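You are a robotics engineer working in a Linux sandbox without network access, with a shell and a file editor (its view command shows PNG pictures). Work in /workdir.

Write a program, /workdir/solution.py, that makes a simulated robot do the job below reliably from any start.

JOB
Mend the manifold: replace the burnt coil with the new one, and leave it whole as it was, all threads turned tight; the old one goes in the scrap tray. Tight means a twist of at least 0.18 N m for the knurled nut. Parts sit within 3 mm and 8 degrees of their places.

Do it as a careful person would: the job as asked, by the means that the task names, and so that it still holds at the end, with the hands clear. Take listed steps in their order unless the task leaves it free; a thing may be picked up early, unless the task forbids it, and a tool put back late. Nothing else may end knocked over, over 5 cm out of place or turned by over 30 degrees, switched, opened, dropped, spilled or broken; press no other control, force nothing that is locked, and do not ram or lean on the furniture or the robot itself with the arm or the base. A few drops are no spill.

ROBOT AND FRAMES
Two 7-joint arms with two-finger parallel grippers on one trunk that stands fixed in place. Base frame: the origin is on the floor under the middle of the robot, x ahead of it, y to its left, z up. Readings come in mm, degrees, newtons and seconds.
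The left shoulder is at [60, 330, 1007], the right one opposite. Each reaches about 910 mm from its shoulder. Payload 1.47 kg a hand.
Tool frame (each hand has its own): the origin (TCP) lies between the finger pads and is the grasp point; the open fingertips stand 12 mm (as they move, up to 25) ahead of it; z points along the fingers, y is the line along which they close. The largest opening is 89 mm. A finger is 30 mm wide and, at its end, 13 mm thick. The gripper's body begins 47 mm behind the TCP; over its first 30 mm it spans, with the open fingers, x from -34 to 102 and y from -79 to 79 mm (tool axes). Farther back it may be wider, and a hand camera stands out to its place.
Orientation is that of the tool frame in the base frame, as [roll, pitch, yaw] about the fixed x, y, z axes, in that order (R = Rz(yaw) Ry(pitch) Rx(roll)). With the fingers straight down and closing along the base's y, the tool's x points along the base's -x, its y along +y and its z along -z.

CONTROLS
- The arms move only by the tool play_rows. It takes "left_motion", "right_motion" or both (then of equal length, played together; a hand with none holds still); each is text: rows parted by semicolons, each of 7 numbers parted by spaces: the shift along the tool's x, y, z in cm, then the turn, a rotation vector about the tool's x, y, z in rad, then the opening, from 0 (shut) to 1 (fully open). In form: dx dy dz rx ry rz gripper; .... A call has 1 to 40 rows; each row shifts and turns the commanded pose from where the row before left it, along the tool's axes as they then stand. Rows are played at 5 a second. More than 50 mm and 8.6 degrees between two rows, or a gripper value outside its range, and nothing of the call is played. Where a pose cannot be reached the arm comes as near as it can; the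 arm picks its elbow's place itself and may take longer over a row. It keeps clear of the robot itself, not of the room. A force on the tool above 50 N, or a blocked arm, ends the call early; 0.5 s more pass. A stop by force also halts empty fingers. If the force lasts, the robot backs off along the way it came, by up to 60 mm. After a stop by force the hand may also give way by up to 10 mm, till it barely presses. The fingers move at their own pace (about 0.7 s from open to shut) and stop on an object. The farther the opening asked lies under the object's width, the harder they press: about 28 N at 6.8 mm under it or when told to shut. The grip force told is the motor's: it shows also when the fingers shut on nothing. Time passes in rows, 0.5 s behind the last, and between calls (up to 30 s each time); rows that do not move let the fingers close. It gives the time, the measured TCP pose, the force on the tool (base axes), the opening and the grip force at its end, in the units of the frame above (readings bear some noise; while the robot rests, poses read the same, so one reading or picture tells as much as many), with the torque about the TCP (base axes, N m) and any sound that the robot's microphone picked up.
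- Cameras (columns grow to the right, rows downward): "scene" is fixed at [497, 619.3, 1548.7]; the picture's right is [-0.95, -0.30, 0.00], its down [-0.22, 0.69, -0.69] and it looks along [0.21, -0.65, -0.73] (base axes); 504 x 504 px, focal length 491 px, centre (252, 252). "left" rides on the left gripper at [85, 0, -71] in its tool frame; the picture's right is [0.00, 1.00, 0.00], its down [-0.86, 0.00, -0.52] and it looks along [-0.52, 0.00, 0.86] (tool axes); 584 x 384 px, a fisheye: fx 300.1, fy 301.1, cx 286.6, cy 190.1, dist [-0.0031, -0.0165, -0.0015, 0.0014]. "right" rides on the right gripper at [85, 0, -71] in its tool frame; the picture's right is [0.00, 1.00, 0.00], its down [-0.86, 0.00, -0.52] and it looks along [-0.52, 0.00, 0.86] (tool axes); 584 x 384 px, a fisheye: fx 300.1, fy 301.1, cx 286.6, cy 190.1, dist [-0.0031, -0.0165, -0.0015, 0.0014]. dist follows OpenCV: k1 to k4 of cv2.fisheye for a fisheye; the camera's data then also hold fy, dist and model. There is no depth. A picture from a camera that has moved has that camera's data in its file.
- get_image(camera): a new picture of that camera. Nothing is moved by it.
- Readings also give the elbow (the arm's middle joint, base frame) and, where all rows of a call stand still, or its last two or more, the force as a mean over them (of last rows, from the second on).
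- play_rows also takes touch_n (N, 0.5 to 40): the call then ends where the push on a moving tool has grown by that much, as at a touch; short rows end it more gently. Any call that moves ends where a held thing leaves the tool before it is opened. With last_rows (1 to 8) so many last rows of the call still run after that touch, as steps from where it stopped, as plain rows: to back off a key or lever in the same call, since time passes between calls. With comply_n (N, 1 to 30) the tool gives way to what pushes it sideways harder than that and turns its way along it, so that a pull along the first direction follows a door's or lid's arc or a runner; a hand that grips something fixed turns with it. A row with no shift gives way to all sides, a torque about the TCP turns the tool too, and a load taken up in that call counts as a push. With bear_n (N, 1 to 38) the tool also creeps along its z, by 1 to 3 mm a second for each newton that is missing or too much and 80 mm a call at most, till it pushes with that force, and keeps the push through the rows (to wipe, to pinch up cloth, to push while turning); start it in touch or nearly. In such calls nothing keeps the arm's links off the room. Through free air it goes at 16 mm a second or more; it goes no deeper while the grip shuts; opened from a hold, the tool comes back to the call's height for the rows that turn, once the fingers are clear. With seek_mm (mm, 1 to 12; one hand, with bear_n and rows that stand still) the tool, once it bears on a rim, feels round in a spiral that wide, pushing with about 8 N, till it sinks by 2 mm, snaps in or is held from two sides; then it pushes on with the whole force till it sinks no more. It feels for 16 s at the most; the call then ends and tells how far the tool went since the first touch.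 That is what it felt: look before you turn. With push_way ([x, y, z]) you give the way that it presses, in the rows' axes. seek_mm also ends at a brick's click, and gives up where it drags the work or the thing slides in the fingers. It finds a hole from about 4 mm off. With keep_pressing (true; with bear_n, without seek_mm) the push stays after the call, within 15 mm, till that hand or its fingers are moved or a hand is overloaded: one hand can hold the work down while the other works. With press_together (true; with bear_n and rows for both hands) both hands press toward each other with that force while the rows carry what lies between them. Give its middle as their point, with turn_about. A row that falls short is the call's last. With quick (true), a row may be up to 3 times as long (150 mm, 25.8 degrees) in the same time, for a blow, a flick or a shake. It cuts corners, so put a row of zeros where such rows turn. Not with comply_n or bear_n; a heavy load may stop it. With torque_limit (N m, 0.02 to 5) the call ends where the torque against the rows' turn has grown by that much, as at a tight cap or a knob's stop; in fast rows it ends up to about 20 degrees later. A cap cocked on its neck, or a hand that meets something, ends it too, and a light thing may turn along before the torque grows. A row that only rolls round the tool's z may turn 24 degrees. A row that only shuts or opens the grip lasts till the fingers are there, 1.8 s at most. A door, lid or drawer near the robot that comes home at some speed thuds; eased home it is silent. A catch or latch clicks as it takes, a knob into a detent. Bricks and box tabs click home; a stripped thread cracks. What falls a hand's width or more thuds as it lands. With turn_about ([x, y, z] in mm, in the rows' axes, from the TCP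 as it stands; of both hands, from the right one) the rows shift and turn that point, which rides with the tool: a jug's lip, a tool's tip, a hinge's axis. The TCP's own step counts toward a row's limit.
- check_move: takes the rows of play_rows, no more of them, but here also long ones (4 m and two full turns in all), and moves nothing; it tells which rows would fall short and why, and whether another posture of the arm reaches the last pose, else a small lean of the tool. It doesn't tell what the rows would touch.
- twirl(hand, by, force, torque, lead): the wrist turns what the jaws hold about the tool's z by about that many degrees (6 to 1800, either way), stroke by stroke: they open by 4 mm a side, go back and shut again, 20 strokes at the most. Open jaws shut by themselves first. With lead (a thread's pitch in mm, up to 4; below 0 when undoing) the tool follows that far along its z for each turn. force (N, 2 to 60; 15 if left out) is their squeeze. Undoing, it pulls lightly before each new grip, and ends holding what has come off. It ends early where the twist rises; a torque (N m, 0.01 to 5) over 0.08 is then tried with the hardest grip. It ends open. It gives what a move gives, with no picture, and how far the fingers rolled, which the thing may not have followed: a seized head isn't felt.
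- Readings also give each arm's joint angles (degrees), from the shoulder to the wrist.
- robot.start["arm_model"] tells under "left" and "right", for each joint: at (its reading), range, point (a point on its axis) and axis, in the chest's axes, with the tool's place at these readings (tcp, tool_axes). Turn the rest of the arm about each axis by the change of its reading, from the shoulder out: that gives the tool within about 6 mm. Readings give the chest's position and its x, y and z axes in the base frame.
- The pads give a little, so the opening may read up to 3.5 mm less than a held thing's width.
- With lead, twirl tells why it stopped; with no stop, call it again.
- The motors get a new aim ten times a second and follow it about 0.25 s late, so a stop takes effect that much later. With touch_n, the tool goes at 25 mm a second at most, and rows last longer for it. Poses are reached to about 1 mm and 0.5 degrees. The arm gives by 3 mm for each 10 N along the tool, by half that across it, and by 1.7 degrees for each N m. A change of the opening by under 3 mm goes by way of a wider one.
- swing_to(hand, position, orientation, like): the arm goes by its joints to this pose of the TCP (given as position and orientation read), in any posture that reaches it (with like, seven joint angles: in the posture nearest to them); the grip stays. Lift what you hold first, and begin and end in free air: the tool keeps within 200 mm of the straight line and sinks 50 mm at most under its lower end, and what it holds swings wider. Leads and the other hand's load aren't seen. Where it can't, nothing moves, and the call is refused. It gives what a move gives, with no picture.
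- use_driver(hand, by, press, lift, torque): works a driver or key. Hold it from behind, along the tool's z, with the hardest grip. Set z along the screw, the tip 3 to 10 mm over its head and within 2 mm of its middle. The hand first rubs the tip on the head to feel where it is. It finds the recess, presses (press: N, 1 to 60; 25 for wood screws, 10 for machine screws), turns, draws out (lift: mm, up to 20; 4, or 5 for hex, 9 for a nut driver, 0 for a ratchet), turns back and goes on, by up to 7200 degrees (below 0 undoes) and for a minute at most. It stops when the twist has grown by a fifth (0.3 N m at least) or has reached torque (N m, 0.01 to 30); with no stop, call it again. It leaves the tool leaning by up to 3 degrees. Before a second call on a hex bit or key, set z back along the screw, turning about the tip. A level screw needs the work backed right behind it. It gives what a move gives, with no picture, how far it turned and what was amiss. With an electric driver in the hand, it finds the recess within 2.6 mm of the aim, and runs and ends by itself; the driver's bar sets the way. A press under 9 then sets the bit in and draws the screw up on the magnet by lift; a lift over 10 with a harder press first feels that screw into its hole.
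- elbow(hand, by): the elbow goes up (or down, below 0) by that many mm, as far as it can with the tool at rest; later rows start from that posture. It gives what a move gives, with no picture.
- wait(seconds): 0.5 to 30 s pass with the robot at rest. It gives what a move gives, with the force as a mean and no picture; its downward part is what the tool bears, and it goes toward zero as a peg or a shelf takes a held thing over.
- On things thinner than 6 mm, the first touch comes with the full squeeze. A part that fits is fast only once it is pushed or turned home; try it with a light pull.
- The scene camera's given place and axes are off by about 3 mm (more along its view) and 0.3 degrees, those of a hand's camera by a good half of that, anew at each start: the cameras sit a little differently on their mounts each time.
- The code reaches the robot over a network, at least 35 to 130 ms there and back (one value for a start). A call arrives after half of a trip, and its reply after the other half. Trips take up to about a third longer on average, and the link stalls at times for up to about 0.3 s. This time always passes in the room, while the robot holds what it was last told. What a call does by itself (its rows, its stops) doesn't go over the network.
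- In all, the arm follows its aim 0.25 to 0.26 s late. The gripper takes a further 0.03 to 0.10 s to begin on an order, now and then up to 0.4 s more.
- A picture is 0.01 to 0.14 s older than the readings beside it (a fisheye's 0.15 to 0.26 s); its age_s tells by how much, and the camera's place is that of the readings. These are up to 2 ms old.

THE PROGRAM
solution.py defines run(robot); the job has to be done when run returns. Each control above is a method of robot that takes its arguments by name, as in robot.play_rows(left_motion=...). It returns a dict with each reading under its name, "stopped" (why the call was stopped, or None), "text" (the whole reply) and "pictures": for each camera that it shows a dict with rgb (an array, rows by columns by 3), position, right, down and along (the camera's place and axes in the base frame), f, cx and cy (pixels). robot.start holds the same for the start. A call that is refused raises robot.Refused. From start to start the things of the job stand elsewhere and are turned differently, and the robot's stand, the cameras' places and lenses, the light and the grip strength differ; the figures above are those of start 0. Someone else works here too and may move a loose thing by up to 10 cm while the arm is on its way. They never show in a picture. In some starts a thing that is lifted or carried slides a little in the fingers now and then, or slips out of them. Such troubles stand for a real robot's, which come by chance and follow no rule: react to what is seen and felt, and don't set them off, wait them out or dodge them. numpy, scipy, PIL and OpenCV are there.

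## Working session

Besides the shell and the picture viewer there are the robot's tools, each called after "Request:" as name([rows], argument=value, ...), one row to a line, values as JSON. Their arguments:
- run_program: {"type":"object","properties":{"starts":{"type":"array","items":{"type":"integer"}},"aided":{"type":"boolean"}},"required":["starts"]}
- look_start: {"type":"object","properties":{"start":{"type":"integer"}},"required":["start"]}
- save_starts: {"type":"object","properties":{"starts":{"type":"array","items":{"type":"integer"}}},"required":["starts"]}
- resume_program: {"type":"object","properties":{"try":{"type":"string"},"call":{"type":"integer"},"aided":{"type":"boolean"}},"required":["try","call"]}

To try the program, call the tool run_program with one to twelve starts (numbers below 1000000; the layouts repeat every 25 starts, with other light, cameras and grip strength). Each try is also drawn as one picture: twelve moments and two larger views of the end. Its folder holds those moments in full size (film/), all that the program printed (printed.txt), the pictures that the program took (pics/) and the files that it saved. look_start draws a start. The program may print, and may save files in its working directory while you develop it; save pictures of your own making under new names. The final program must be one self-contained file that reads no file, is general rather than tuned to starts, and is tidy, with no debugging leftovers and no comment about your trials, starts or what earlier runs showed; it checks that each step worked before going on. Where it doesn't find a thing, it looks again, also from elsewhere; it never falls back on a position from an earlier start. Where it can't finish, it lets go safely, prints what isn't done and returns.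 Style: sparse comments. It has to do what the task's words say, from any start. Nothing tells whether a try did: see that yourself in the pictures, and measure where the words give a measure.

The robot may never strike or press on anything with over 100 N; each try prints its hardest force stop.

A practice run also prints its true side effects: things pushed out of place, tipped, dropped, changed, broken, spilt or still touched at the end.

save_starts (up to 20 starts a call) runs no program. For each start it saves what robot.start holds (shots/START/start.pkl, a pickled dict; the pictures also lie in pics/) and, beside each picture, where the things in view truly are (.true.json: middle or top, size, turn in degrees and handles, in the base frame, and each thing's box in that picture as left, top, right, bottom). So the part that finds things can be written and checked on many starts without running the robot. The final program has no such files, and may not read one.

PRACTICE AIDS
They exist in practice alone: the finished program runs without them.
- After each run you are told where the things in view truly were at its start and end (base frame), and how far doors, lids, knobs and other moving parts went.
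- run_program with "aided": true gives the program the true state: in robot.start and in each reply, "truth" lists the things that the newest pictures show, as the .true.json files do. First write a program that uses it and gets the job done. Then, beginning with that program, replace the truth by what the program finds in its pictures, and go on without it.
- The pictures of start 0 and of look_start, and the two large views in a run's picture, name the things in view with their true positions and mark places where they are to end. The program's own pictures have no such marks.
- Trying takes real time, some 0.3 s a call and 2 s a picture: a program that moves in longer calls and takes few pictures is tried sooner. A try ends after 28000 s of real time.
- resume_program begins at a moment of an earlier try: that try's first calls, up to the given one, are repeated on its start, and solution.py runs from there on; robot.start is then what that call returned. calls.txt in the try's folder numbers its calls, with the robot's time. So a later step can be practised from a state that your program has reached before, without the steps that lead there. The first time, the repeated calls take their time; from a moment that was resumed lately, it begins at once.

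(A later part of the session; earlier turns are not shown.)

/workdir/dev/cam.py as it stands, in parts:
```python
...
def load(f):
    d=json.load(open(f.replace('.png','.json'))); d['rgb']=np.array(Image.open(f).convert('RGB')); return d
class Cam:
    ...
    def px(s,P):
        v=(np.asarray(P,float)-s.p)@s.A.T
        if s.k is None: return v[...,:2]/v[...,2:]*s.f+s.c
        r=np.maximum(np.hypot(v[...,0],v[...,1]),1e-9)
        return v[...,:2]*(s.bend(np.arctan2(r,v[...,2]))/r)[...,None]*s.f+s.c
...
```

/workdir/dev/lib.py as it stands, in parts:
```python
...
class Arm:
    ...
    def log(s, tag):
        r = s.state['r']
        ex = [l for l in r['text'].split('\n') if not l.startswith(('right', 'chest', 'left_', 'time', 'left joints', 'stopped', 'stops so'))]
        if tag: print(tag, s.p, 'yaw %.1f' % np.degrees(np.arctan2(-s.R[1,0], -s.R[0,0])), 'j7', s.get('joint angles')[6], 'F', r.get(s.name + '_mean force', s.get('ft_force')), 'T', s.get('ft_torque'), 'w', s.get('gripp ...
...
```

View /workdir/start0/pics/000_scene.png

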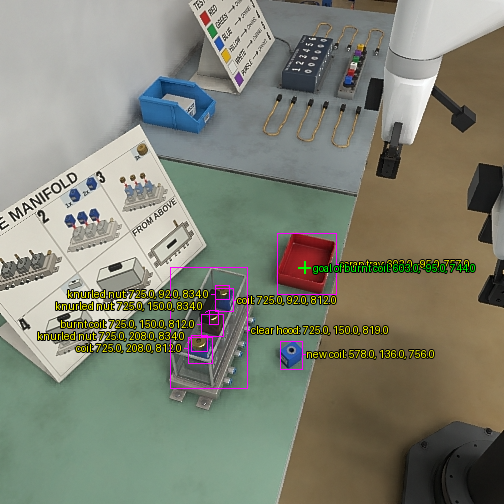

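```bash
cd /workdir; ls runs; ls runs/014_start1 runs/014_start1/pics; cat dev/e10.py; cat dev/summ.py; dev/py dev/summ.py; cat dev/sheet.py dev/mk.sh dev/last dev/py; cat shots/0/pics/*scene.true.json | head -c 3000
```

```text
003_start0
004_start0
005_start0
006_start0
007_start0
008_start0
009_start0
010_start0
011_start0
012_start0
013_start0
014_start1
014_start13
014_start14
014_start16
014_start17
014_start19
014_start21
014_start24
014_start3
014_start4
014_start7
014_start9
runs/014_start1:
calls.txt
film
film.png
pics
printed.txt
solution.py
truth.json

runs/014_start1/pics:
000_left.json
000_left.png
000_right.json
000_right.png
000_scene.json
000_scene.png
003_right.json
003_right.png
008_left.json
008_left.png
012_left.json
012_left.png
015_left.json
015_left.png
016_scene.json
016_scene.png
019_left.json
019_left.png
023_left.json
023_left.png
026_left.json
026_left.png
030_left.json
030_left.png
import json
def run(robot):
    st = {'r': robot.start}
    L = Arm(robot, 'left', st); Rr = Arm(robot, 'right', st)
    T = {t['name']: t for t in robot.start['truth'] if 'centre' in t}
    json.dump(T, open('truth.json', 'w'))
    M = np.array(T['burnt coil']['centre']) * [1, 1, 0]
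    yaw = [0 if L.get('joint angles')[6] < 0 else 360]
    def go(p, y, look=True):
        n = max(1, int(np.ceil(abs(y - yaw[0]) / 100)))
        p0 = L.cp.copy()
        for i in range(1, n + 1):
            L.move(p0 + (np.array(p) - p0) * i / n, down(yaw[0] + (y - yaw[0]) * i / n), tag='m')
        yaw[0] = y
        if look: L.hold(); L.look()
    Rr.move([350, -420, 1100], down(-60)); Rr.hold(); Rr.look()
    ys = [90, 180, 270] if yaw[0] == 0 else [270, 180, 90]
    go(L.cp, ys[0], False)
    for y in ys: go(M + [-40, 0, 980], y)
    robot.get_image(camera='scene')
    for y in ys[::-1]: go(M + [0, 0, 920], y)
    c = T['new coil']; y = (c['yaw'] + 90 - 70) % 180 + 70
    p = np.array(c['centre']) * [1, 1, 0]
    if p[0] > 800: p[0] -= 90
    go(p + [0, 0, 920], y)
    print(robot.check_move(left_motion='0 0 3 0 0 0 1; 40 0 0 0 0 0 1; -80 0 0 0 0 0 1; 0 0 0 0 0 3 1'))
import json,pickle,numpy as np
for s in range(25):
    T={}
    for c in ['scene','left','right']:
        for t in json.load(open(f'shots/{s}/pics/000_{c}.true.json'))['things']:
            if 'centre' in t: T[(t['name'],tuple(t['centre']))]=t
    st=pickle.load(open(f'shots/{s}/start.pkl','rb'))
    print('---',s,st['left_position'],st['right_position'],st['chest position'],st['pictures']['scene']['position'],st['pictures']['scene']['along'])
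    for k,t in sorted(T.items()):
        if k[0] in('knurled nut',):continue
        print('   ',t['name'],t['centre'],t['size'],t['yaw'])
--- 0 [348.0, 179.6, 1128.5] [484.9, -97.6, 1063.6] [-0.0, 0.0, 1006.9] [ 497.   619.3 1548.7] [ 0.2068 -0.6543 -0.7274]
    burnt coil [725.0, 150.0, 812.0] [26.0, 34.0, 32.0] -90.0
    clear hood [725.0, 150.0, 819.0] [191.0, 71.0, 111.0] -90.0
    coil [725.0, 92.0, 812.0] [26.0, 34.0, 32.0] -90.0
    coil [725.0, 208.0, 812.0] [26.0, 34.0, 32.0] -90.0
    new coil [578.0, 136.0, 756.0] [26.0, 34.0, 32.0] -35.0
    scrap tray [603.0, -95.0, 757.0] [130.0, 100.0, 35.0] -91.0
--- 1 [397.1, 237.4, 1077.5] [443.5, -132.0, 1035.1] [-0.1, 0.0, 1007.1] [ 480.7 -377.6 1585.1] [ 0.1893  0.5219 -0.8317]
    burnt coil [675.0, 150.0, 812.0] [26.0, 34.0, 32.0] -90.0
    clear hood [675.0, 150.0, 819.0] [191.0, 71.0, 111.0] -90.0
    coil [675.0, 92.0, 812.0] [26.0, 34.0, 32.0] -90.0
    coil [675.0, 208.0, 812.0] [26.0, 34.0, 32.0] -90.0
    new coil [724.0, 350.0, 756.0] [26.0, 34.0, 32.0] 73.0
    scrap tray [638.0, -126.0, 757.0] [130.0, 100.0, 35.0] -60.0
--- 2 [409.9, 290.5, 1088.2] [441.2, -140.1, 1046.7] [0.0, -0.0, 1006.9] [ 336.3  694.  1474.5] [ 0.4834 -0.5935 -0.6435]
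    burnt coil [725.0, 150.0, 812.0] [26.0, 34.0, 32.0] -90.0
    clear hood [725.0, 150.0, 819.0] [191.0, 71.0, 111.0] -90.0
    coil [725.0, 92.0, 812.0] [26.0, 34.0, 32.0] -90.0
    coil [725.0, 208.0, 812.0] [26.0, 34.0, 32.0] -90.0
    new coil [733.0, 338.0, 756.0] [26.0, 34.0, 32.0] 124.0
    scrap tray [719.0, -103.0, 757.0] [130.0, 100.0, 35.0] -66.0
--- 3 [440.3, 435.0, 1049.9] [547.7, -53.3, 1046.0] [0.1, -0.0, 1007.1] [ 484.1  109.4 1705.4] [ 0.2086  0.0789 -0.9748]
    burnt coil [675.0, 250.0, 812.0] [26.0, 34.0, 32.0] -90.0
    clear hood [675.0, 250.0, 819.0] [191.0, 71.0, 111.0] -90.0
    coil [675.0, 192.0, 812.0] [26.0, 34.0, 32.0] -90.0
    coil [675.0, 308.0, 812.0] [26.0, 34.0, 32.0] -90.0
    new coil [748.0, 466.0, 756.0] [26.0, 34.0, 32.0] 102.0
    scrap tray [711.0, 17.0, 757.0] [130.0, 100.0, 35.0] -60.0
--- 4 [453.6, 232.3, 1027.5] [422.4, -188.8, 1038.9] [-0.0, -0.2, 1007.1] [ 465.   564.2 1538.8] [ 0.3758 -0.6077 -0.6996]
    burnt coil [675.0, 50.0, 812.0] [26.0, 34.0, 32.0] -90.0
    clear hood [675.0, 50.0, 819.0] [191.0, 71.0, 111.0] -90.0
    coil [675.0, -8.0, 812.0] [26.0, 34.0, 32.0] -90.0
    coil [675.0, 108.0, 812.0] [26.0, 34.0, 32.0] -90.0
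    new coil [577.0, -2.0, 756.0] [26.0, 34.0, 32.0] 166.0
    scrap tray [721.0, -255.0, 757.0] [130.0, 100.0, 35.0] -73.0
--- 5 [420.2, 193.4, 1028.0] [416.4, -202.0, 1038.3] [0.0, 0.1, 1007.0] [ 487.3  515.3 1561.6] [ 0.2403 -0.6226 -0.7447]
    burnt coil [675.0, 50.0, 812.0] [26.0, 34.0, 32.0] -90.0
    clear hood [675.0, 50.0, 819.0] [191.0, 71.0, 111.0] -90.0
    coil [675.0, -8.0, 812.0] [26.0, 34.0, 32.0] -90.0
    coil [675.0, 108.0, 812.0] [26.0, 34.0, 32.0] -90.0
    new coil [542.0, 93.0, 756.0] [26.0, 34.0, 32.0] 98.0
    scrap tray [685.0, -224.0, 757.0] [130.0, 100.0, 35.0] -120.0
--- 6 [420.0, 194.2, 1065.4] [436.1, -154.6, 1031.4] [-0.0, 0.0, 1006.8] [ 437.3 -562.8 1455.1] [ 0.326   0.6504 -0.6861]
    burnt coil [675.0, 50.0, 812.0] [26.0, 34.0, 32.0] -90.0
    clear hood [675.0, 50.0, 819.0] [191.0, 71.0, 111.0] -90.0
    coil [675.0, -8.0, 812.0] [26.0, 34.0, 32.0] -90.0
    coil [675.0, 108.0, 812.0] [26.0, 34.0, 32.0] -90.0
    new coil [643.0, 332.0, 756.0] [26.0, 34.0, 32.0] -46.0
    scrap tray [736.0, -207.0, 757.0] [130.0, 100.0, 35.0] -80.0
--- 7 [354.9, 165.9, 1114.8] [368.8, -131.5, 1104.2] [-0.0, -0.1, 1007.0] [  45.1  860.3 1688.2] [ 0.4868 -0.6024 -0.6326]
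    burnt coil [675.0, 100.0, 812.0] [26.0, 34.0, 32.0] -90.0
    clear hood [675.0, 100.0, 819.0] [191.0, 71.0, 111.0] -90.0
    coil [675.0, 42.0, 812.0] [26.0, 34.0, 32.0] -90.0
    coil [675.0, 158.0, 812.0] [26.0, 34.0, 32.0] -90.0
    new coil [699.0, 398.0, 756.0] [26.0, 34.0, 32.0] -61.0
--- 8 [386.6, 254.1, 1084.1] [438.6, -147.6, 1036.4] [0.1, -0.1, 1006.9] [ 376.4  510.8 1548.4] [ 0.4211 -0.4899 -0.7634]
    burnt coil [675.0, 150.0, 812.0] [26.0, 34.0, 32.0] -90.0
    clear hood [675.0, 150.0, 819.0] [191.0, 71.0, 111.0] -90.0
    coil [675.0, 92.0, 812.0] [26.0, 34.0, 32.0] -90.0
    coil [675.0, 208.0, 812.0] [26.0, 34.0, 32.0] -90.0
    new coil [537.0, 152.0, 756.0] [26.0, 34.0, 32.0] 39.0
    scrap tray [692.0, -151.0, 757.0] [130.0, 100.0, 35.0] -53.0
--- 9 [441.3, 270.3, 1027.6] [370.4, -127.0, 1082.7] [-0.2, 0.1, 1007.0] [ 243.8 -590.4 1437.6] [ 0.3779  0.6798 -0.6285]
    burnt coil [675.0, 100.0, 812.0] [26.0, 34.0, 32.0] -90.0
    clear hood [675.0, 100.0, 819.0] [191.0, 71.0, 111.0] -90.0
    coil [675.0, 42.0, 812.0] [26.0, 34.0, 32.0] -90.0
    coil [675.0, 158.0, 812.0] [26.0, 34.0, 32.0] -90.0
    new coil [537.0, 117.0, 756.0] [26.0, 34.0, 32.0] -23.0
    scrap tray [585.0, -195.0, 757.0] [130.0, 100.0, 35.0] -67.0
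--- 10 [414.6, 205.8, 1029.8] [440.8, -140.6, 1055.4] [0.1, 0.0, 1007.1] [ 482.9  515.5 1611.3] [ 0.3149 -0.4606 -0.8299]
    burnt coil [675.0, 100.0, 812.0] [26.0, 34.0, 32.0] -90.0
    clear hood [675.0, 100.0, 819.0] [191.0, 71.0, 111.0] -90.0
    coil [675.0, 42.0, 812.0] [26.0, 34.0, 32.0] -90.0
    coil [675.0, 158.0, 812.0] [26.0, 34.0, 32.0] -90.0
    new coil [627.0, 296.0, 756.0] [26.0, 34.0, 32.0] -108.0
    scrap tray [667.0, -191.0, 757.0] [130.0, 100.0, 35.0] -72.0
--- 11 [426.5, 179.6, 1030.1] [413.5, -208.1, 1073.7] [0.1, -0.0, 1007.0] [-231.4 -476.2 1530.5] [ 0.7223  0.4404 -0.5332]
    burnt coil [675.0, 50.0, 812.0] [26.0, 34.0, 32.0] -90.0
    clear hood [675.0, 50.0, 819.0] [191.0, 71.0, 111.0] -90.0
    coil [675.0, -8.0, 812.0] [26.0, 34.0, 32.0] -90.0
    coil [675.0, 108.0, 812.0] [26.0, 34.0, 32.0] -90.0
    new coil [568.0, 240.0, 756.0] [26.0, 34.0, 32.0] 71.0
    scrap tray [593.0, -175.0, 757.0] [130.0, 100.0, 35.0] -122.0
--- 12 [376.4, 336.3, 1116.7] [386.5, -64.9, 1120.2] [-0.1, 0.0, 1006.9] [ 431.2 -265.4 1617.9] [ 0.195   0.5458 -0.8149]
    burnt coil [675.0, 250.0, 812.0] [26.0, 34.0, 32.0] -90.0
    clear hood [675.0, 250.0, 819.0] [191.0, 71.0, 111.0] -90.0
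    coil [675.0, 192.0, 812.0] [26.0, 34.0, 32.0] -90.0
    coil [675.0, 308.0, 812.0] [26.0, 34.0, 32.0] -90.0
    new coil [571.0, 393.0, 756.0] [26.0, 34.0, 32.0] -126.0
--- 13 [325.9, 217.3, 1129.3] [380.1, -93.7, 1096.9] [0.1, 0.1, 1007.1] [ 297.3  676.2 1412.6] [ 0.4158 -0.6827 -0.6008]
    burnt coil [675.0, 150.0, 812.0] [26.0, 34.0, 32.0] -90.0
    clear hood [675.0, 150.0, 819.0] [191.0, 71.0, 111.0] -90.0
    coil [675.0, 92.0, 812.0] [26.0, 34.0, 32.0] -90.0
    coil [675.0, 208.0, 812.0] [26.0, 34.0, 32.0] -90.0
    new coil [746.0, 341.0, 756.0] [26.0, 34.0, 32.0] 162.0
--- 14 [339.7, 314.6, 1117.0] [387.6, -54.6, 1107.4] [-0.0, 0.1, 1007.0] [ 365.8  674.8 1503.6] [ 0.3291 -0.6112 -0.7198]
    burnt coil [675.0, 250.0, 812.0] [26.0, 34.0, 32.0] -90.0
    clear hood [675.0, 250.0, 819.0] [191.0, 71.0, 111.0] -90.0
    coil [675.0, 192.0, 812.0] [26.0, 34.0, 32.0] -90.0
    coil [675.0, 308.0, 812.0] [26.0, 34.0, 32.0] -90.0
    new coil [579.0, 341.0, 756.0] [26.0, 34.0, 32.0] 17.0
--- 15 [353.7, 298.1, 1118.5] [379.0, -98.7, 1068.6] [0.0, -0.0, 1007.0] [ 216.1  679.2 1377.8] [ 0.462  -0.6746 -0.5758]
    burnt coil [725.0, 200.0, 812.0] [26.0, 34.0, 32.0] -90.0
    clear hood [725.0, 200.0, 819.0] [191.0, 71.0, 111.0] -90.0
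    coil [725.0, 142.0, 812.0] [26.0, 34.0, 32.0] -90.0
    coil [725.0, 258.0, 812.0] [26.0, 34.0, 32.0] -90.0
    new coil [622.0, 355.0, 756.0] [26.0, 34.0, 32.0] -142.0
    scrap tray [631.0, -31.0, 757.0] [130.0, 100.0, 35.0] -64.0
--- 16 [395.4, 354.0, 1092.6] [390.5, -27.8, 1059.6] [-0.1, 0.0, 1006.9] [  31.4  755.2 1726.3] [ 0.5607 -0.4442 -0.6988]
    burnt coil [725.0, 250.0, 812.0] [26.0, 34.0, 32.0] -90.0
    clear hood [725.0, 250.0, 819.0] [191.0, 71.0, 111.0] -90.0
    coil [725.0, 192.0, 812.0] [26.0, 34.0, 32.0] -90.0
    coil [725.0, 308.0, 812.0] [26.0, 34.0, 32.0] -90.0
    new coil [835.0, 241.0, 756.0] [26.0, 34.0, 32.0] -69.0
    scrap tray [604.0, 310.0, 757.0] [130.0, 100.0, 35.0] -78.0
--- 17 [352.5, 170.5, 1104.4] [436.4, -154.3, 1061.7] [0.0, -0.1, 1007.1] [ 383.4  557.  1618.8] [ 0.3382 -0.4833 -0.8075]
    burnt coil [675.0, 150.0, 812.0] [26.0, 34.0, 32.0] -90.0
    clear hood [675.0, 150.0, 819.0] [191.0, 71.0, 111.0] -90.0
    coil [675.0, 92.0, 812.0] [26.0, 34.0, 32.0] -90.0
    coil [675.0, 208.0, 812.0] [26.0, 34.0, 32.0] -90.0
    new coil [520.0, 314.0, 756.0] [26.0, 34.0, 32.0] 3.0
--- 18 [418.1, 199.0, 1040.9] [442.0, -136.3, 1055.2] [-0.1, -0.0, 1007.0] [ 413.2  721.9 1403.3] [ 0.3231 -0.7221 -0.6118]
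    burnt coil [675.0, 150.0, 812.0] [26.0, 34.0, 32.0] -90.0
    clear hood [675.0, 150.0, 819.0] [191.0, 71.0, 111.0] -90.0
    coil [675.0, 92.0, 812.0] [26.0, 34.0, 32.0] -90.0
    coil [675.0, 208.0, 812.0] [26.0, 34.0, 32.0] -90.0
    new coil [545.0, 257.0, 756.0] [26.0, 34.0, 32.0] 77.0
    scrap tray [646.0, -123.0, 757.0] [130.0, 100.0, 35.0] -107.0
--- 19 [437.3, 151.8, 1063.4] [422.3, -189.4, 1056.4] [0.1, -0.1, 1007.1] [ 463.2 -534.8 1508.2] [ 0.2509  0.6174 -0.7456]
    burnt coil [675.0, 50.0, 812.0] [26.0, 34.0, 32.0] -90.0
    clear hood [675.0, 50.0, 819.0] [191.0, 71.0, 111.0] -90.0
    coil [675.0, -8.0, 812.0] [26.0, 34.0, 32.0] -90.0
    coil [675.0, 108.0, 812.0] [26.0, 34.0, 32.0] -90.0
    new coil [600.0, 348.0, 756.0] [26.0, 34.0, 32.0] -128.0
    scrap tray [662.0, -195.0, 757.0] [130.0, 100.0, 35.0] -84.0
--- 20 [431.6, 167.0, 1069.3] [418.7, -197.0, 1073.2] [0.1, -0.1, 1007.0] [ 404.6  509.  1467.5] [ 0.3711 -0.5744 -0.7296]
    burnt coil [675.0, 50.0, 812.0] [26.0, 34.0, 32.0] -90.0
    clear hood [675.0, 50.0, 819.0] [191.0, 71.0, 111.0] -90.0
    coil [675.0, -8.0, 812.0] [26.0, 34.0, 32.0] -90.0
    coil [675.0, 108.0, 812.0] [26.0, 34.0, 32.0] -90.0
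    new coil [543.0, 210.0, 756.0] [26.0, 34.0, 32.0] -125.0
    scrap tray [719.0, -196.0, 757.0] [130.0, 100.0, 35.0] -81.0
--- 21 [383.2, 259.7, 1125.4] [378.6, -100.1, 1060.2] [0.0, -0.1, 1007.0] [ 317.3  837.3 1859.7] [ 0.3273 -0.5378 -0.777 ]
    burnt coil [675.0, 150.0, 812.0] [26.0, 34.0, 32.0] -90.0
    clear hood [675.0, 150.0, 819.0] [191.0, 71.0, 111.0] -90.0
    coil [675.0, 92.0, 812.0] [26.0, 34.0, 32.0] -90.0
    coil [675.0, 208.0, 812.0] [26.0, 34.0, 32.0] -90.0
    new coil [715.0, 340.0, 756.0] [26.0, 34.0, 32.0] -80.0
    scrap tray [599.0, -58.0, 757.0] [130.0, 100.0, 35.0] -128.0
--- 22 [377.8, 314.7, 1116.9] [383.3, -79.3, 1106.1] [0.1, -0.0, 1006.8] [ 459.7  823.2 1482.8] [ 0.3    -0.6449 -0.703 ]
    burnt coil [725.0, 200.0, 812.0] [26.0, 34.0, 32.0] -90.0
    clear hood [725.0, 200.0, 819.0] [191.0, 71.0, 111.0] -90.0
    coil [725.0, 142.0, 812.0] [26.0, 34.0, 32.0] -90.0
    coil [725.0, 258.0, 812.0] [26.0, 34.0, 32.0] -90.0
    new coil [574.0, 475.0, 756.0] [26.0, 34.0, 32.0] -161.0
    scrap tray [637.0, -69.0, 757.0] [130.0, 100.0, 35.0] -102.0
--- 23 [425.7, 181.1, 1037.3] [376.2, -108.9, 1072.1] [0.2, 0.1, 1007.1] [ 208.5 -668.1 1798.8] [ 0.4031  0.5419 -0.7374]
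    burnt coil [675.0, 100.0, 812.0] [26.0, 34.0, 32.0] -90.0
    clear hood [675.0, 100.0, 819.0] [191.0, 71.0, 111.0] -90.0
    coil [675.0, 42.0, 812.0] [26.0, 34.0, 32.0] -90.0
    coil [675.0, 158.0, 812.0] [26.0, 34.0, 32.0] -90.0
    new coil [722.0, 354.0, 756.0] [26.0, 34.0, 32.0] 54.0
--- 24 [418.3, 198.1, 1029.5] [428.8, -174.2, 1043.7] [-0.2, -0.1, 1007.1] [ 370.5  594.5 1335.8] [ 0.4631 -0.7263 -0.5079]
    burnt coil [675.0, 50.0, 812.0] [26.0, 34.0, 32.0] -90.0
    clear hood [675.0, 50.0, 819.0] [191.0, 71.0, 111.0] -90.0
    coil [675.0, -8.0, 812.0] [26.0, 34.0, 32.0] -90.0
    coil [675.0, 108.0, 812.0] [26.0, 34.0, 32.0] -90.0
    new coil [547.0, -4.0, 756.0] [26.0, 34.0, 32.0] -78.0
    scrap tray [664.0, -166.0, 757.0] [130.0, 100.0, 35.0] -89.0
import sys,glob
from PIL import Image, ImageDraw
out=sys.argv[1]; cols=int(sys.argv[2]); sc=float(sys.argv[3]); fs=sys.argv[4:]
ims=[Image.open(f).convert('RGB') for f in fs]
w=int(max(i.width for i in ims)*sc);h=int(max(i.height for i in ims)*sc)
S=Image.new('RGB',(w*cols,h*((len(ims)+cols-1)//cols)))
for k,(i,f) in enumerate(zip(ims,fs)):
    i=i.resize((int(i.width*sc),int(i.height*sc)),Image.LANCZOS); ImageDraw.Draw(i).text((3,3),'/'.join(f.split('/')[-3::2]),fill=(255,255,0)); S.paste(i,(w*(k%cols),h*(k//cols)))
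S.save(out)
#!/bin/bash
cat /workdir/dev/lib.py $1 > /workdir/solution.py
#!/bin/bash
D=$(ls -d /workdir/runs/*|tail -1); cut -c1-${1:-260} $D/printed.txt | sed 's/stopped in row \([0-9]*\) (left hand): the force on the tool changed by as much as was asked.*got/TOUCH\1/'
#!/bin/bash
PYTHONPATH=/workdir/dev:$PYTHONPATH exec python3 "$@"
{"time_s": 0.0, "things": [{"name": "coil", "centre": [725.0, 208.0, 812.0], "size": [26.0, 34.0, 32.0], "yaw": -90.0, "tilt": 0, "foot_top_z": [796.0, 828.0], "box": [188, 337, 212, 363]}, {"name": "new coil", "centre": [578.0, 136.0, 756.0], "size": [26.0, 34.0, 32.0], "yaw": -35.0, "tilt": 0, "foot_top_z": [740.0, 772.0], "box": [280, 341, 302, 369]}, {"name": "coil", "centre": [725.0, 92.0, 812.0], "size": [26.0, 34.0, 32.0], "yaw": -90.0, "tilt": 0, "foot_top_z": [796.0, 828.0], "box": [215, 288, 233, 311]}, {"name": "clear hood", "centre": [725.0, 150.0, 819.0], "size": [191.0, 71.0, 111.0], "yaw": -90.0, "tilt": 0, "foot_top_z": [764.0, 875.0], "box": [170, 267, 247, 388]}, {"name": "knurled nut", "centre": [725.0, 208.0, 834.0], "size": [26.0, 26.0, 13.0], "yaw": -90.0, "tilt": 0, "foot_top_z": [828.0, 841.0], "box": [191, 335, 207, 351]}, {"name": "knurled nut", "centre": [725.0, 150.0, 834.0], "size": [26.0, 26.0, 13.0], "yaw": -90.0, "tilt": 0, "foot_top_z": [828.0, 841.0], "box": [209, 310, 218, 324]}, {"name": "knurled nut", "centre": [725.0, 92.0, 834.0], "size": [26.0, 26.0, 13.0], "yaw": -90.0, "tilt": 0, "foot_top_z": [828.0, 841.0], "box": [215, 285, 229, 299]}, {"name": "burnt coil", "centre": [725.0, 150.0, 812.0], "size": [26.0, 34.0, 32.0], "yaw": -90.0, "tilt": 0, "foot_top_z": [796.0, 828.0], "box": [201, 314, 223, 336]}, {"name": "scrap tray", "top": [603.0, -95.0, 744.0], "size": [116.0, 86.0], "yaw": -91.0}, {"name":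 "scrap tray", "centre": [603.0, -95.0, 757.0], "size": [130.0, 100.0, 35.0], "yaw": -91.0, "tilt": 0, "foot_top_z": [740.0, 775.0], "box": [277, 233, 336, 294]}]}
```

```bash
cd /workdir; dev/py dev/sheet.py dev/v.png 3 1 runs/014_start1/pics/{008,012,015,019,023,030}_left.png runs/014_start16/pics/{008,012,015}_left.png; ls runs/014_start16/pics
```

```text
000_left.json
000_left.png
000_right.json
000_right.png
000_scene.json
000_scene.png
003_right.json
003_right.png
009_left.json
009_left.png
012_left.json
012_left.png
016_left.json
016_left.png
017_scene.json
017_scene.png
020_left.json
020_left.png
024_left.json
024_left.png
027_left.json
027_left.png
031_left.json
031_left.pngTraceback (most recent call last):
  File "/workdir/dev/sheet.py", line 4, in <module>
    ims=[Image.open(f).convert('RGB') for f in fs]
         ~~~~~~~~~~^^^
    fp = builtins.open(filename, "rb")
FileNotFoundError: [Errno 2] No such file or directory: 'runs/014_start16/pics/008_left.png'
```

View /workdir/dev/v.png

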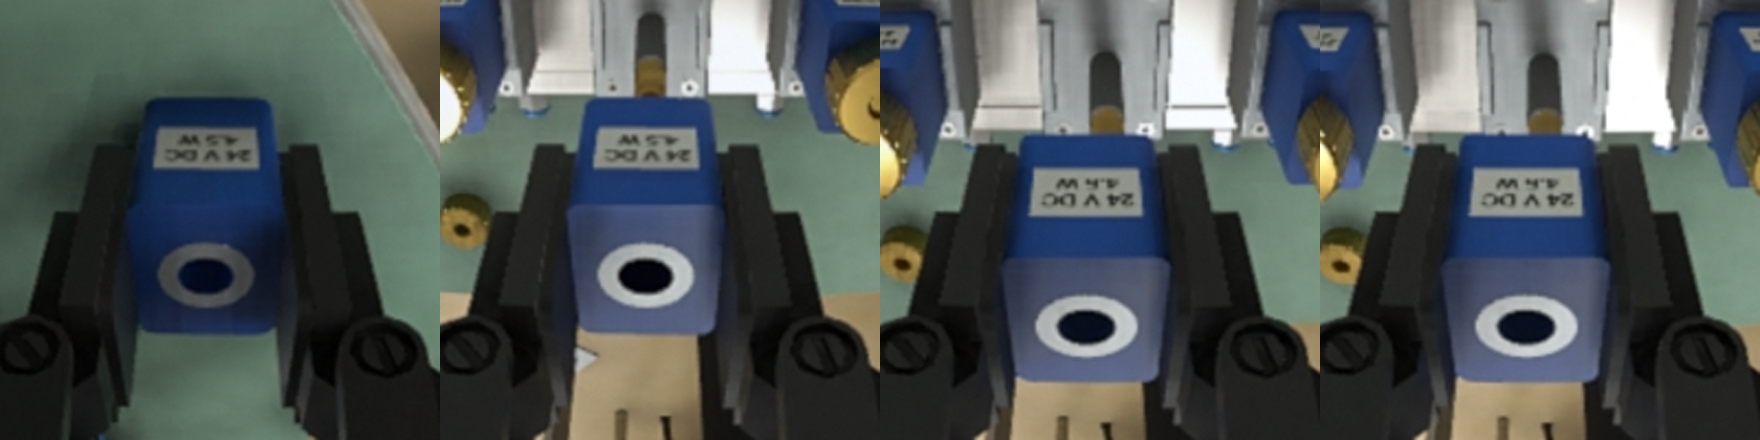

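```bash
cd /workdir; dev/py dev/sheet.py dev/v.png 3 1 runs/014_start1/pics/{008,012,015,019,023,030}_left.png runs/014_start16/pics/{009,012,016}_left.png
```

```text
(no output)
```

View /workdir/dev/v.png

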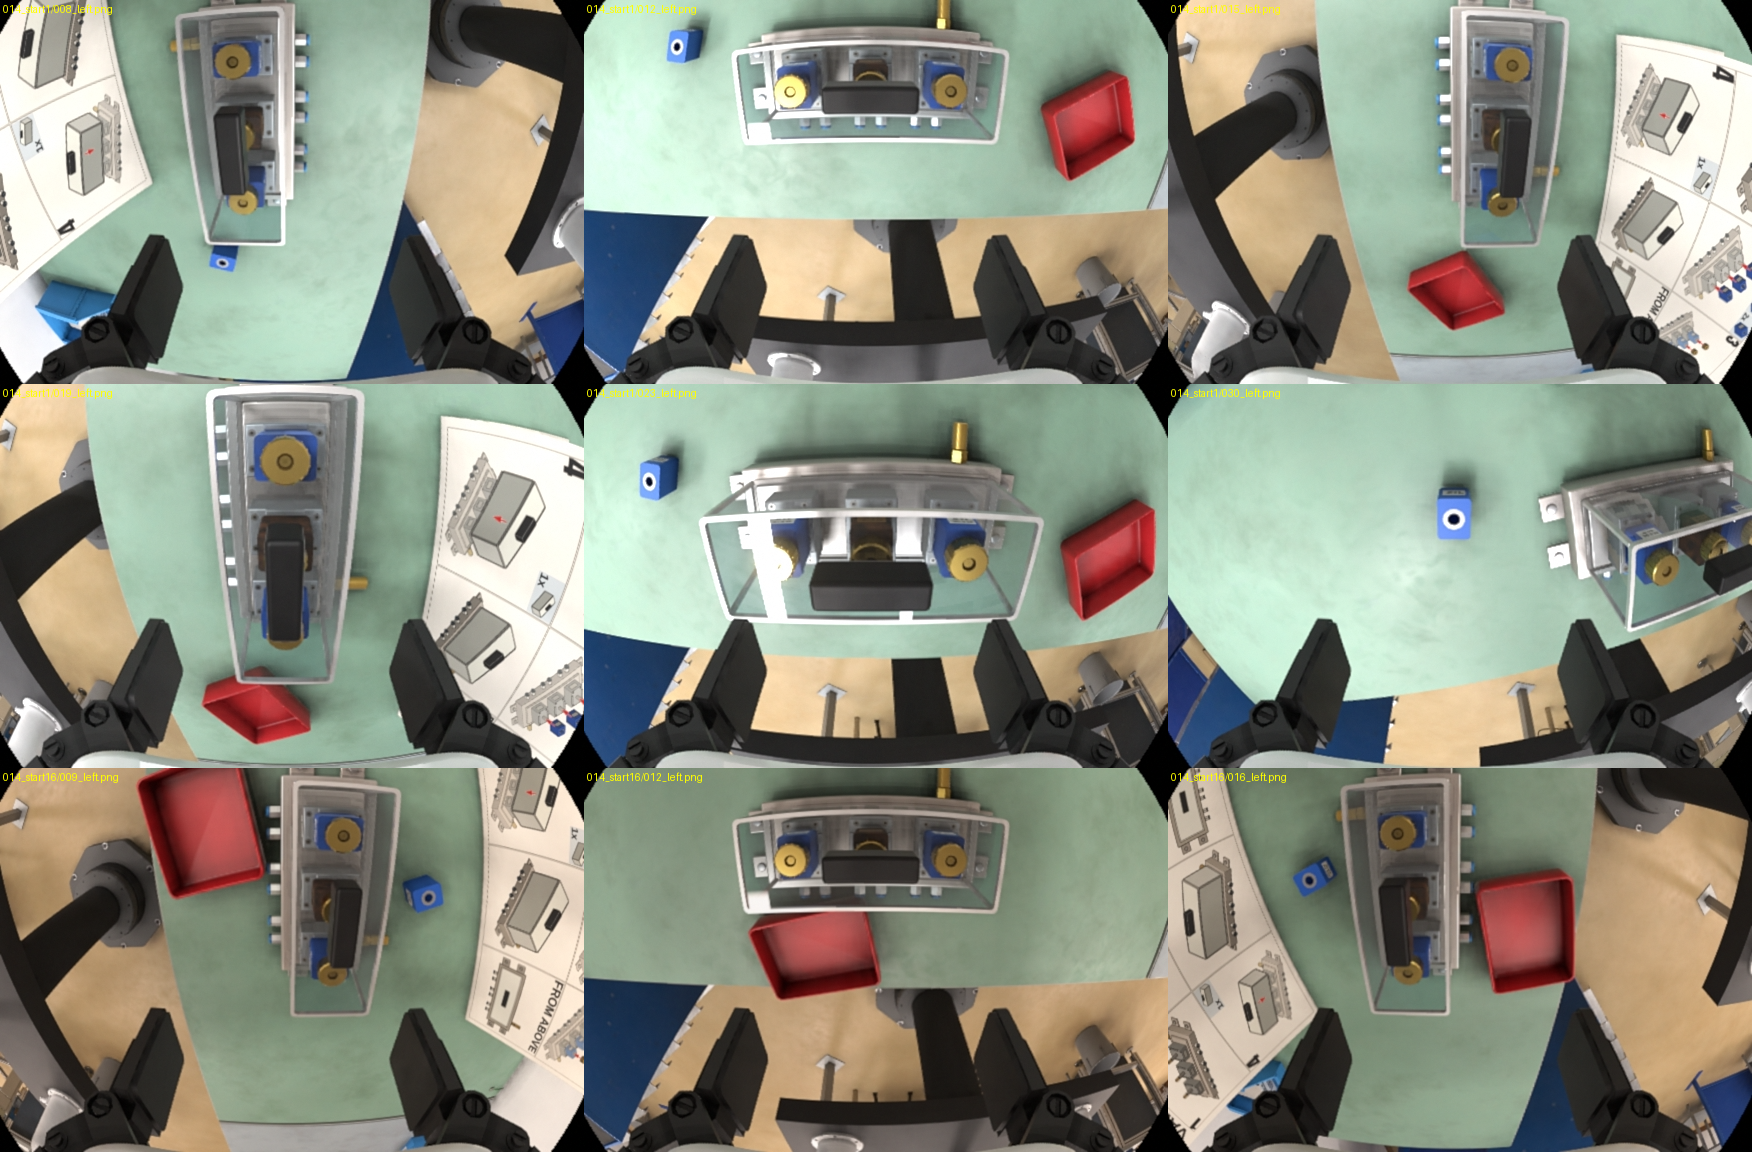

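```bash
cd /workdir; cat > dev/col.py <<'E'
import glob,json,numpy as np,cv2
from cam import *
np.set_printoptions(precision=2,suppress=True,linewidth=200)
for d in sorted(glob.glob('runs/014_*')):
    T=json.load(open(d+'/truth.json'))
    M=np.array(T['burnt coil']['centre'])
    fs=sorted(glob.glob(d+'/pics/*.png'))
    L=[f for f in fs if 'left' in f]
    for f in [L[1],L[3],[f for f in fs if 'scene' in f][0]]:
        c=Cam(load(f)); im=cv2.GaussianBlur(c.rgb.astype(np.float32),(0,0),1)+4
        g=(im[...,1]>1.1*im[...,0])&(im[...,1]>1.03*im[...,2])&(im[...,1]>50)
        mat=np.median(im[g],0)
        def s(P):
            u=c.px(np.array(P,float)).round().astype(int)
            if not(0<=u[0]<im.shape[1] and 0<=u[1]<im.shape[0]): return '      -        '
            v=im[u[1],u[0]]/mat*[.77,1,.86]
            return '%5.2f %5.2f %4.2f'%(np.log(v[0]/v[1]),np.log(v[2]/v[1]),v.max())
        n=T['new coil']; y=np.radians(n['yaw'])
        print(d[9:],f[-9:-4],mat.astype(int),'%.2f %.2f'%(mat[0]/mat[1],mat[2]/mat[1]),'|new',s(np.array(n['centre'])+[-13*np.sin(y),13*np.cos(y),16]),'|tray',s(T['scrap tray']['centre']) if 'scrap tray' in T else '','|nut',s(M+[8,58*(1 if f==L[3] else -1),29]),'|handle',s(M+[0,0,63]))
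E
dev/py dev/col.py; ls runs/00[3-9]*/pics runs/01[0-3]*/pics | grep -v json | tr '\n' ' '
```

```text
start1 _left [173 202 182] 0.86 0.90 |new -0.56  0.49 1.10 |tray       -         |nut  0.07 -0.57 0.62 |handle -0.08 -0.04 0.29
start1 _left [158 189 167] 0.84 0.89 |new       -         |tray  1.20  0.05 0.90 |nut  0.09 -0.55 0.68 |handle -0.07 -0.03 0.25
start1 scene [139 164 143] 0.85 0.87 |new -0.42  0.31 1.11 |tray  1.03  0.01 1.06 |nut  0.07 -0.46 0.72 |handle -0.08 -0.05 0.30
start13 _left [155 185 165] 0.84 0.89 |new -0.46  0.46 1.14 |tray  |nut  0.09 -0.56 0.67 |handle -0.09 -0.05 0.30
start13 _left [140 166 148] 0.84 0.89 |new       -         |tray  |nut  0.08 -0.57 0.72 |handle -0.08 -0.03 0.27
start13 scene [129 163 148] 0.79 0.91 |new -0.26 -0.15 0.96 |tray  |nut -0.25 -0.12 0.75 |handle -0.11 -0.07 0.26
start14 _left [139 161 141] 0.87 0.88 |new -0.33  0.39 1.07 |tray  |nut  0.08 -0.57 0.69 |handle -0.08 -0.05 0.27
start14 _left [118 138 118] 0.86 0.85 |new -0.43  0.49 1.34 |tray  |nut  0.09 -0.52 0.76 |handle -0.05 -0.04 0.24
start14 scene [120 142 119] 0.84 0.84 |new -0.75  0.64 1.16 |tray  |nut  0.00 -0.25 0.56 |handle -0.03 -0.05 0.26
start16 _left [128 145 121] 0.88 0.84 |new -0.68  0.63 1.21 |tray  0.76  0.01 1.14 |nut  0.10 -0.50 0.73 |handle -0.04 -0.02 0.26
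start16 _left [126 143 121] 0.88 0.84 |new -0.71  0.64 1.08 |tray  0.59 -0.00 1.16 |nut  0.08 -0.51 0.77 |handle -0.06 -0.03 0.26
start16 scene [124 147 124] 0.84 0.85 |new -0.32  0.43 1.09 |tray  1.36  0.08 1.09 |nut  0.11 -0.47 0.76 |handle -0.03 -0.04 0.29
start17 _left [117 148 131] 0.80 0.89 |new -0.27  0.05 1.04 |tray  |nut  0.09 -0.58 0.68 |handle -0.06 -0.03 0.27
start17 _left [108 136 120] 0.79 0.88 |new       -         |tray  |nut  0.09 -0.56 0.73 |handle -0.07 -0.05 0.26
start17 scene [100 130 116] 0.77 0.89 |new -0.43  0.43 1.04 |tray  |nut -0.08 -0.07 0.68 |handle -0.06 -0.10 0.32
start19 _left [131 147 119] 0.90 0.81 |new -0.51  0.54 1.13 |tray       -         |nut  0.12 -0.58 0.72 |handle -0.04 -0.05 0.25
start19 _left [117 130 103] 0.90 0.80 |new       -         |tray  1.30  0.06 1.18 |nut  0.12 -0.57 0.78 |handle -0.02 -0.03 0.26
start19 scene [117 138 113] 0.85 0.82 |new -0.12  0.24 0.55 |tray  1.18  0.03 0.98 |nut  0.07 -0.41 0.66 |handle -0.06 -0.01 0.26
start21 _left [130 150 124] 0.86 0.83 |new -0.64  0.55 1.08 |tray       -         |nut  0.08 -0.57 0.67 |handle -0.07 -0.06 0.25
start21 _left [111 131 106] 0.85 0.81 |new       -         |tray  1.30  0.04 1.01 |nut  0.10 -0.57 0.73 |handle -0.04 -0.00 0.24
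start21 scene [105 129 103] 0.82 0.80 |new -0.65  0.63 1.16 |tray  1.38  0.03 0.92 |nut  0.03 -0.36 0.71 |handle -0.02 -0.04 0.22
start24 _left [148 183 172] 0.81 0.94 |new -0.51  0.54 1.08 |tray       -         |nut  0.08 -0.57 0.66 |handle -0.08 -0.02 0.28
start24 _left [147 182 172] 0.80 0.94 |new -0.62  0.58 1.13 |tray  1.20  0.04 1.08 |nut  0.08 -0.57 0.72 |handle -0.06 -0.02 0.25
start24 scene [121 153 145] 0.79 0.95 |new -0.65  0.58 1.09 |tray  1.39  0.08 1.05 |nut -0.01 -0.13 0.25 |handle -0.04 -0.02 0.24
start3 _left [101 131 119] 0.77 0.91 |new       -         |tray  1.28  0.05 1.05 |nut  0.11 -0.57 0.71 |handle -0.06 -0.02 0.26
start3 _left [116 149 138] 0.78 0.92 |new -0.63  0.56 1.30 |tray       -         |nut  0.06 -0.53 0.85 |handle -0.08 -0.04 0.24
start3 scene [124 152 133] 0.81 0.88 |new -0.63  0.59 1.26 |tray  1.20  0.03 1.04 |nut  0.10 -0.53 0.70 |handle -0.07 -0.06 0.22
start4 _left [157 179 144] 0.88 0.81 |new -0.56  0.59 0.99 |tray       -         |nut  0.09 -0.61 0.60 |handle -0.08 -0.05 0.28
start4 _left [129 149 118] 0.87 0.79 |new -0.52  0.46 1.10 |tray  1.31  0.05 1.03 |nut  0.11 -0.59 0.72 |handle -0.04 -0.02 0.25
start4 scene [107 128 104] 0.84 0.81 |new -0.63  0.63 1.21 |tray  1.36  0.07 1.12 |nut  0.02 -0.15 0.26 |handle -0.02 -0.04 0.22
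start7 _left [137 166 151] 0.82 0.91 |new -0.47  0.35 1.03 |tray  |nut  0.08 -0.55 0.70 |handle -0.06 -0.02 0.25
start7 _left [126 153 139] 0.82 0.90 |new       -         |tray  |nut  0.08 -0.56 0.71 |handle -0.06 -0.03 0.24
start7 scene [129 165 151] 0.78 0.91 |new -0.69  0.59 1.20 |tray  |nut  0.08 -0.42 0.72 |handle -0.06 -0.03 0.24
start9 _left [138 163 139] 0.85 0.85 |new -0.39  0.48 1.19 |tray       -         |nut  0.09 -0.54 0.67 |handle -0.06 -0.03 0.26
start9 _left [130 154 131] 0.84 0.85 |new -0.48  0.54 1.25 |tray  0.83  0.01 1.10 |nut  0.09 -0.56 0.71 |handle -0.04 -0.04 0.25
start9 scene [115 142 123] 0.81 0.87 |new -0.46  0.39 0.97 |tray  1.21  0.04 1.13 |nut  0.04 -0.35 0.83 |handle -0.06 -0.04 0.25
runs/003_start0/pics: 000_left.png 000_right.png 000_scene.png 002_left.png 004_left.png 007_left.png 009_left.png 011_left.png 014_left.png 016_left.png 018_left.png 021_left.png 023_left.png 025_left.png 026_scene.png  runs/004_start0/pics: 000_left.png 000_right.png 000_scene.png 035_left.png 038_left.png 042_left.png 048_left.png 051_left.png 057_left.png 059_left.png 061_left.png 065_left.png 072_left.png 078_left.png  runs/005_start0/pics: 080_left.png 084_left.png 087_left.png 097_left.png 099_left.png 103_left.png 107_left.png 109_left.png 111_left.png 113_left.png 116_left.png 121_left.png 124_left.png 126_left.png 128_left.png 132_left.png 134_left.png 136_left.png 138_left.png  runs/006_start0/pics: 100_left.png 111_left.png 122_left.png 133_left.png 143_left.png 154_left.png 164_left.png 175_left.png 178_left.png 180_left.png  runs/007_start0/pics: 182_left.png 190_left.png 193_left.png 196_left.png 200_left.png 209_left.png 211_left.png 213_left.png 216_left.png 219_left.png 221_left.png 223_left.png 228_left.png  runs/008_start0/pics: 229_left.png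 248_left.png 253_left.png 255_left.png 261_left.png 266_left.png 269_left.png 271_left.png 275_left.png  runs/009_start0/pics: 230_left.png 233_left.png 235_left.png 237_left.png 239_left.png 241_left.png 243_left.png 245_left.png 247_left.png 249_left.png 251_left.png 253_left.png 255_left.png  runs/010_start0/pics: 230_left.png 232_left.png 234_left.png 236_left.png 238_left.png 240_left.png 242_left.png 244_left.png  runs/011_start0/pics: 280_left.png 283_left.png 287_left.png 295_left.png 300_left.png 306_left.png 311_left.png 316_left.png 322_left.png 333_left.png 343_left.png  runs/012_start0/pics: 329_left.png 339_left.png 345_left.png 347_left.png 349_left.png 351_left.png 353_left.png 355_left.png 357_left.png 359_left.png 361_left.png 363_left.png 365_left.png 367_left.png 369_left.png 374_left.png 379_left.png 381_left.png 384_left.png 388_left.png 393_left.png 397_left.png 401_left.png  runs/013_start0/pics: 331_left.png 333_left.png 335_left.png 337_left.png 339_left.png 341_left.png 343_left.png 345_left.png 347_left.png 351_left.png 353_left.png 355_left.png 357_left.png 359_left.png 364_left.png 366_left.png 368_left.png 370_left.png 372_left.png 374_left.png 376_left.png 378_left.png 380_left.png 382_left.png 384_left.png 386_left.png 391_left.png 394_left.png 396_left.png 398_left.png 400_left.png 402_left.png 
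```

```bash
cd /workdir; dev/py dev/sheet.py dev/v.png 3 1 runs/004_start0/pics/{035,038,042,048,051,057,059,061,065,072,078}_left.png runs/005_start0/pics/080_left.png
```

```text
(no output)
```

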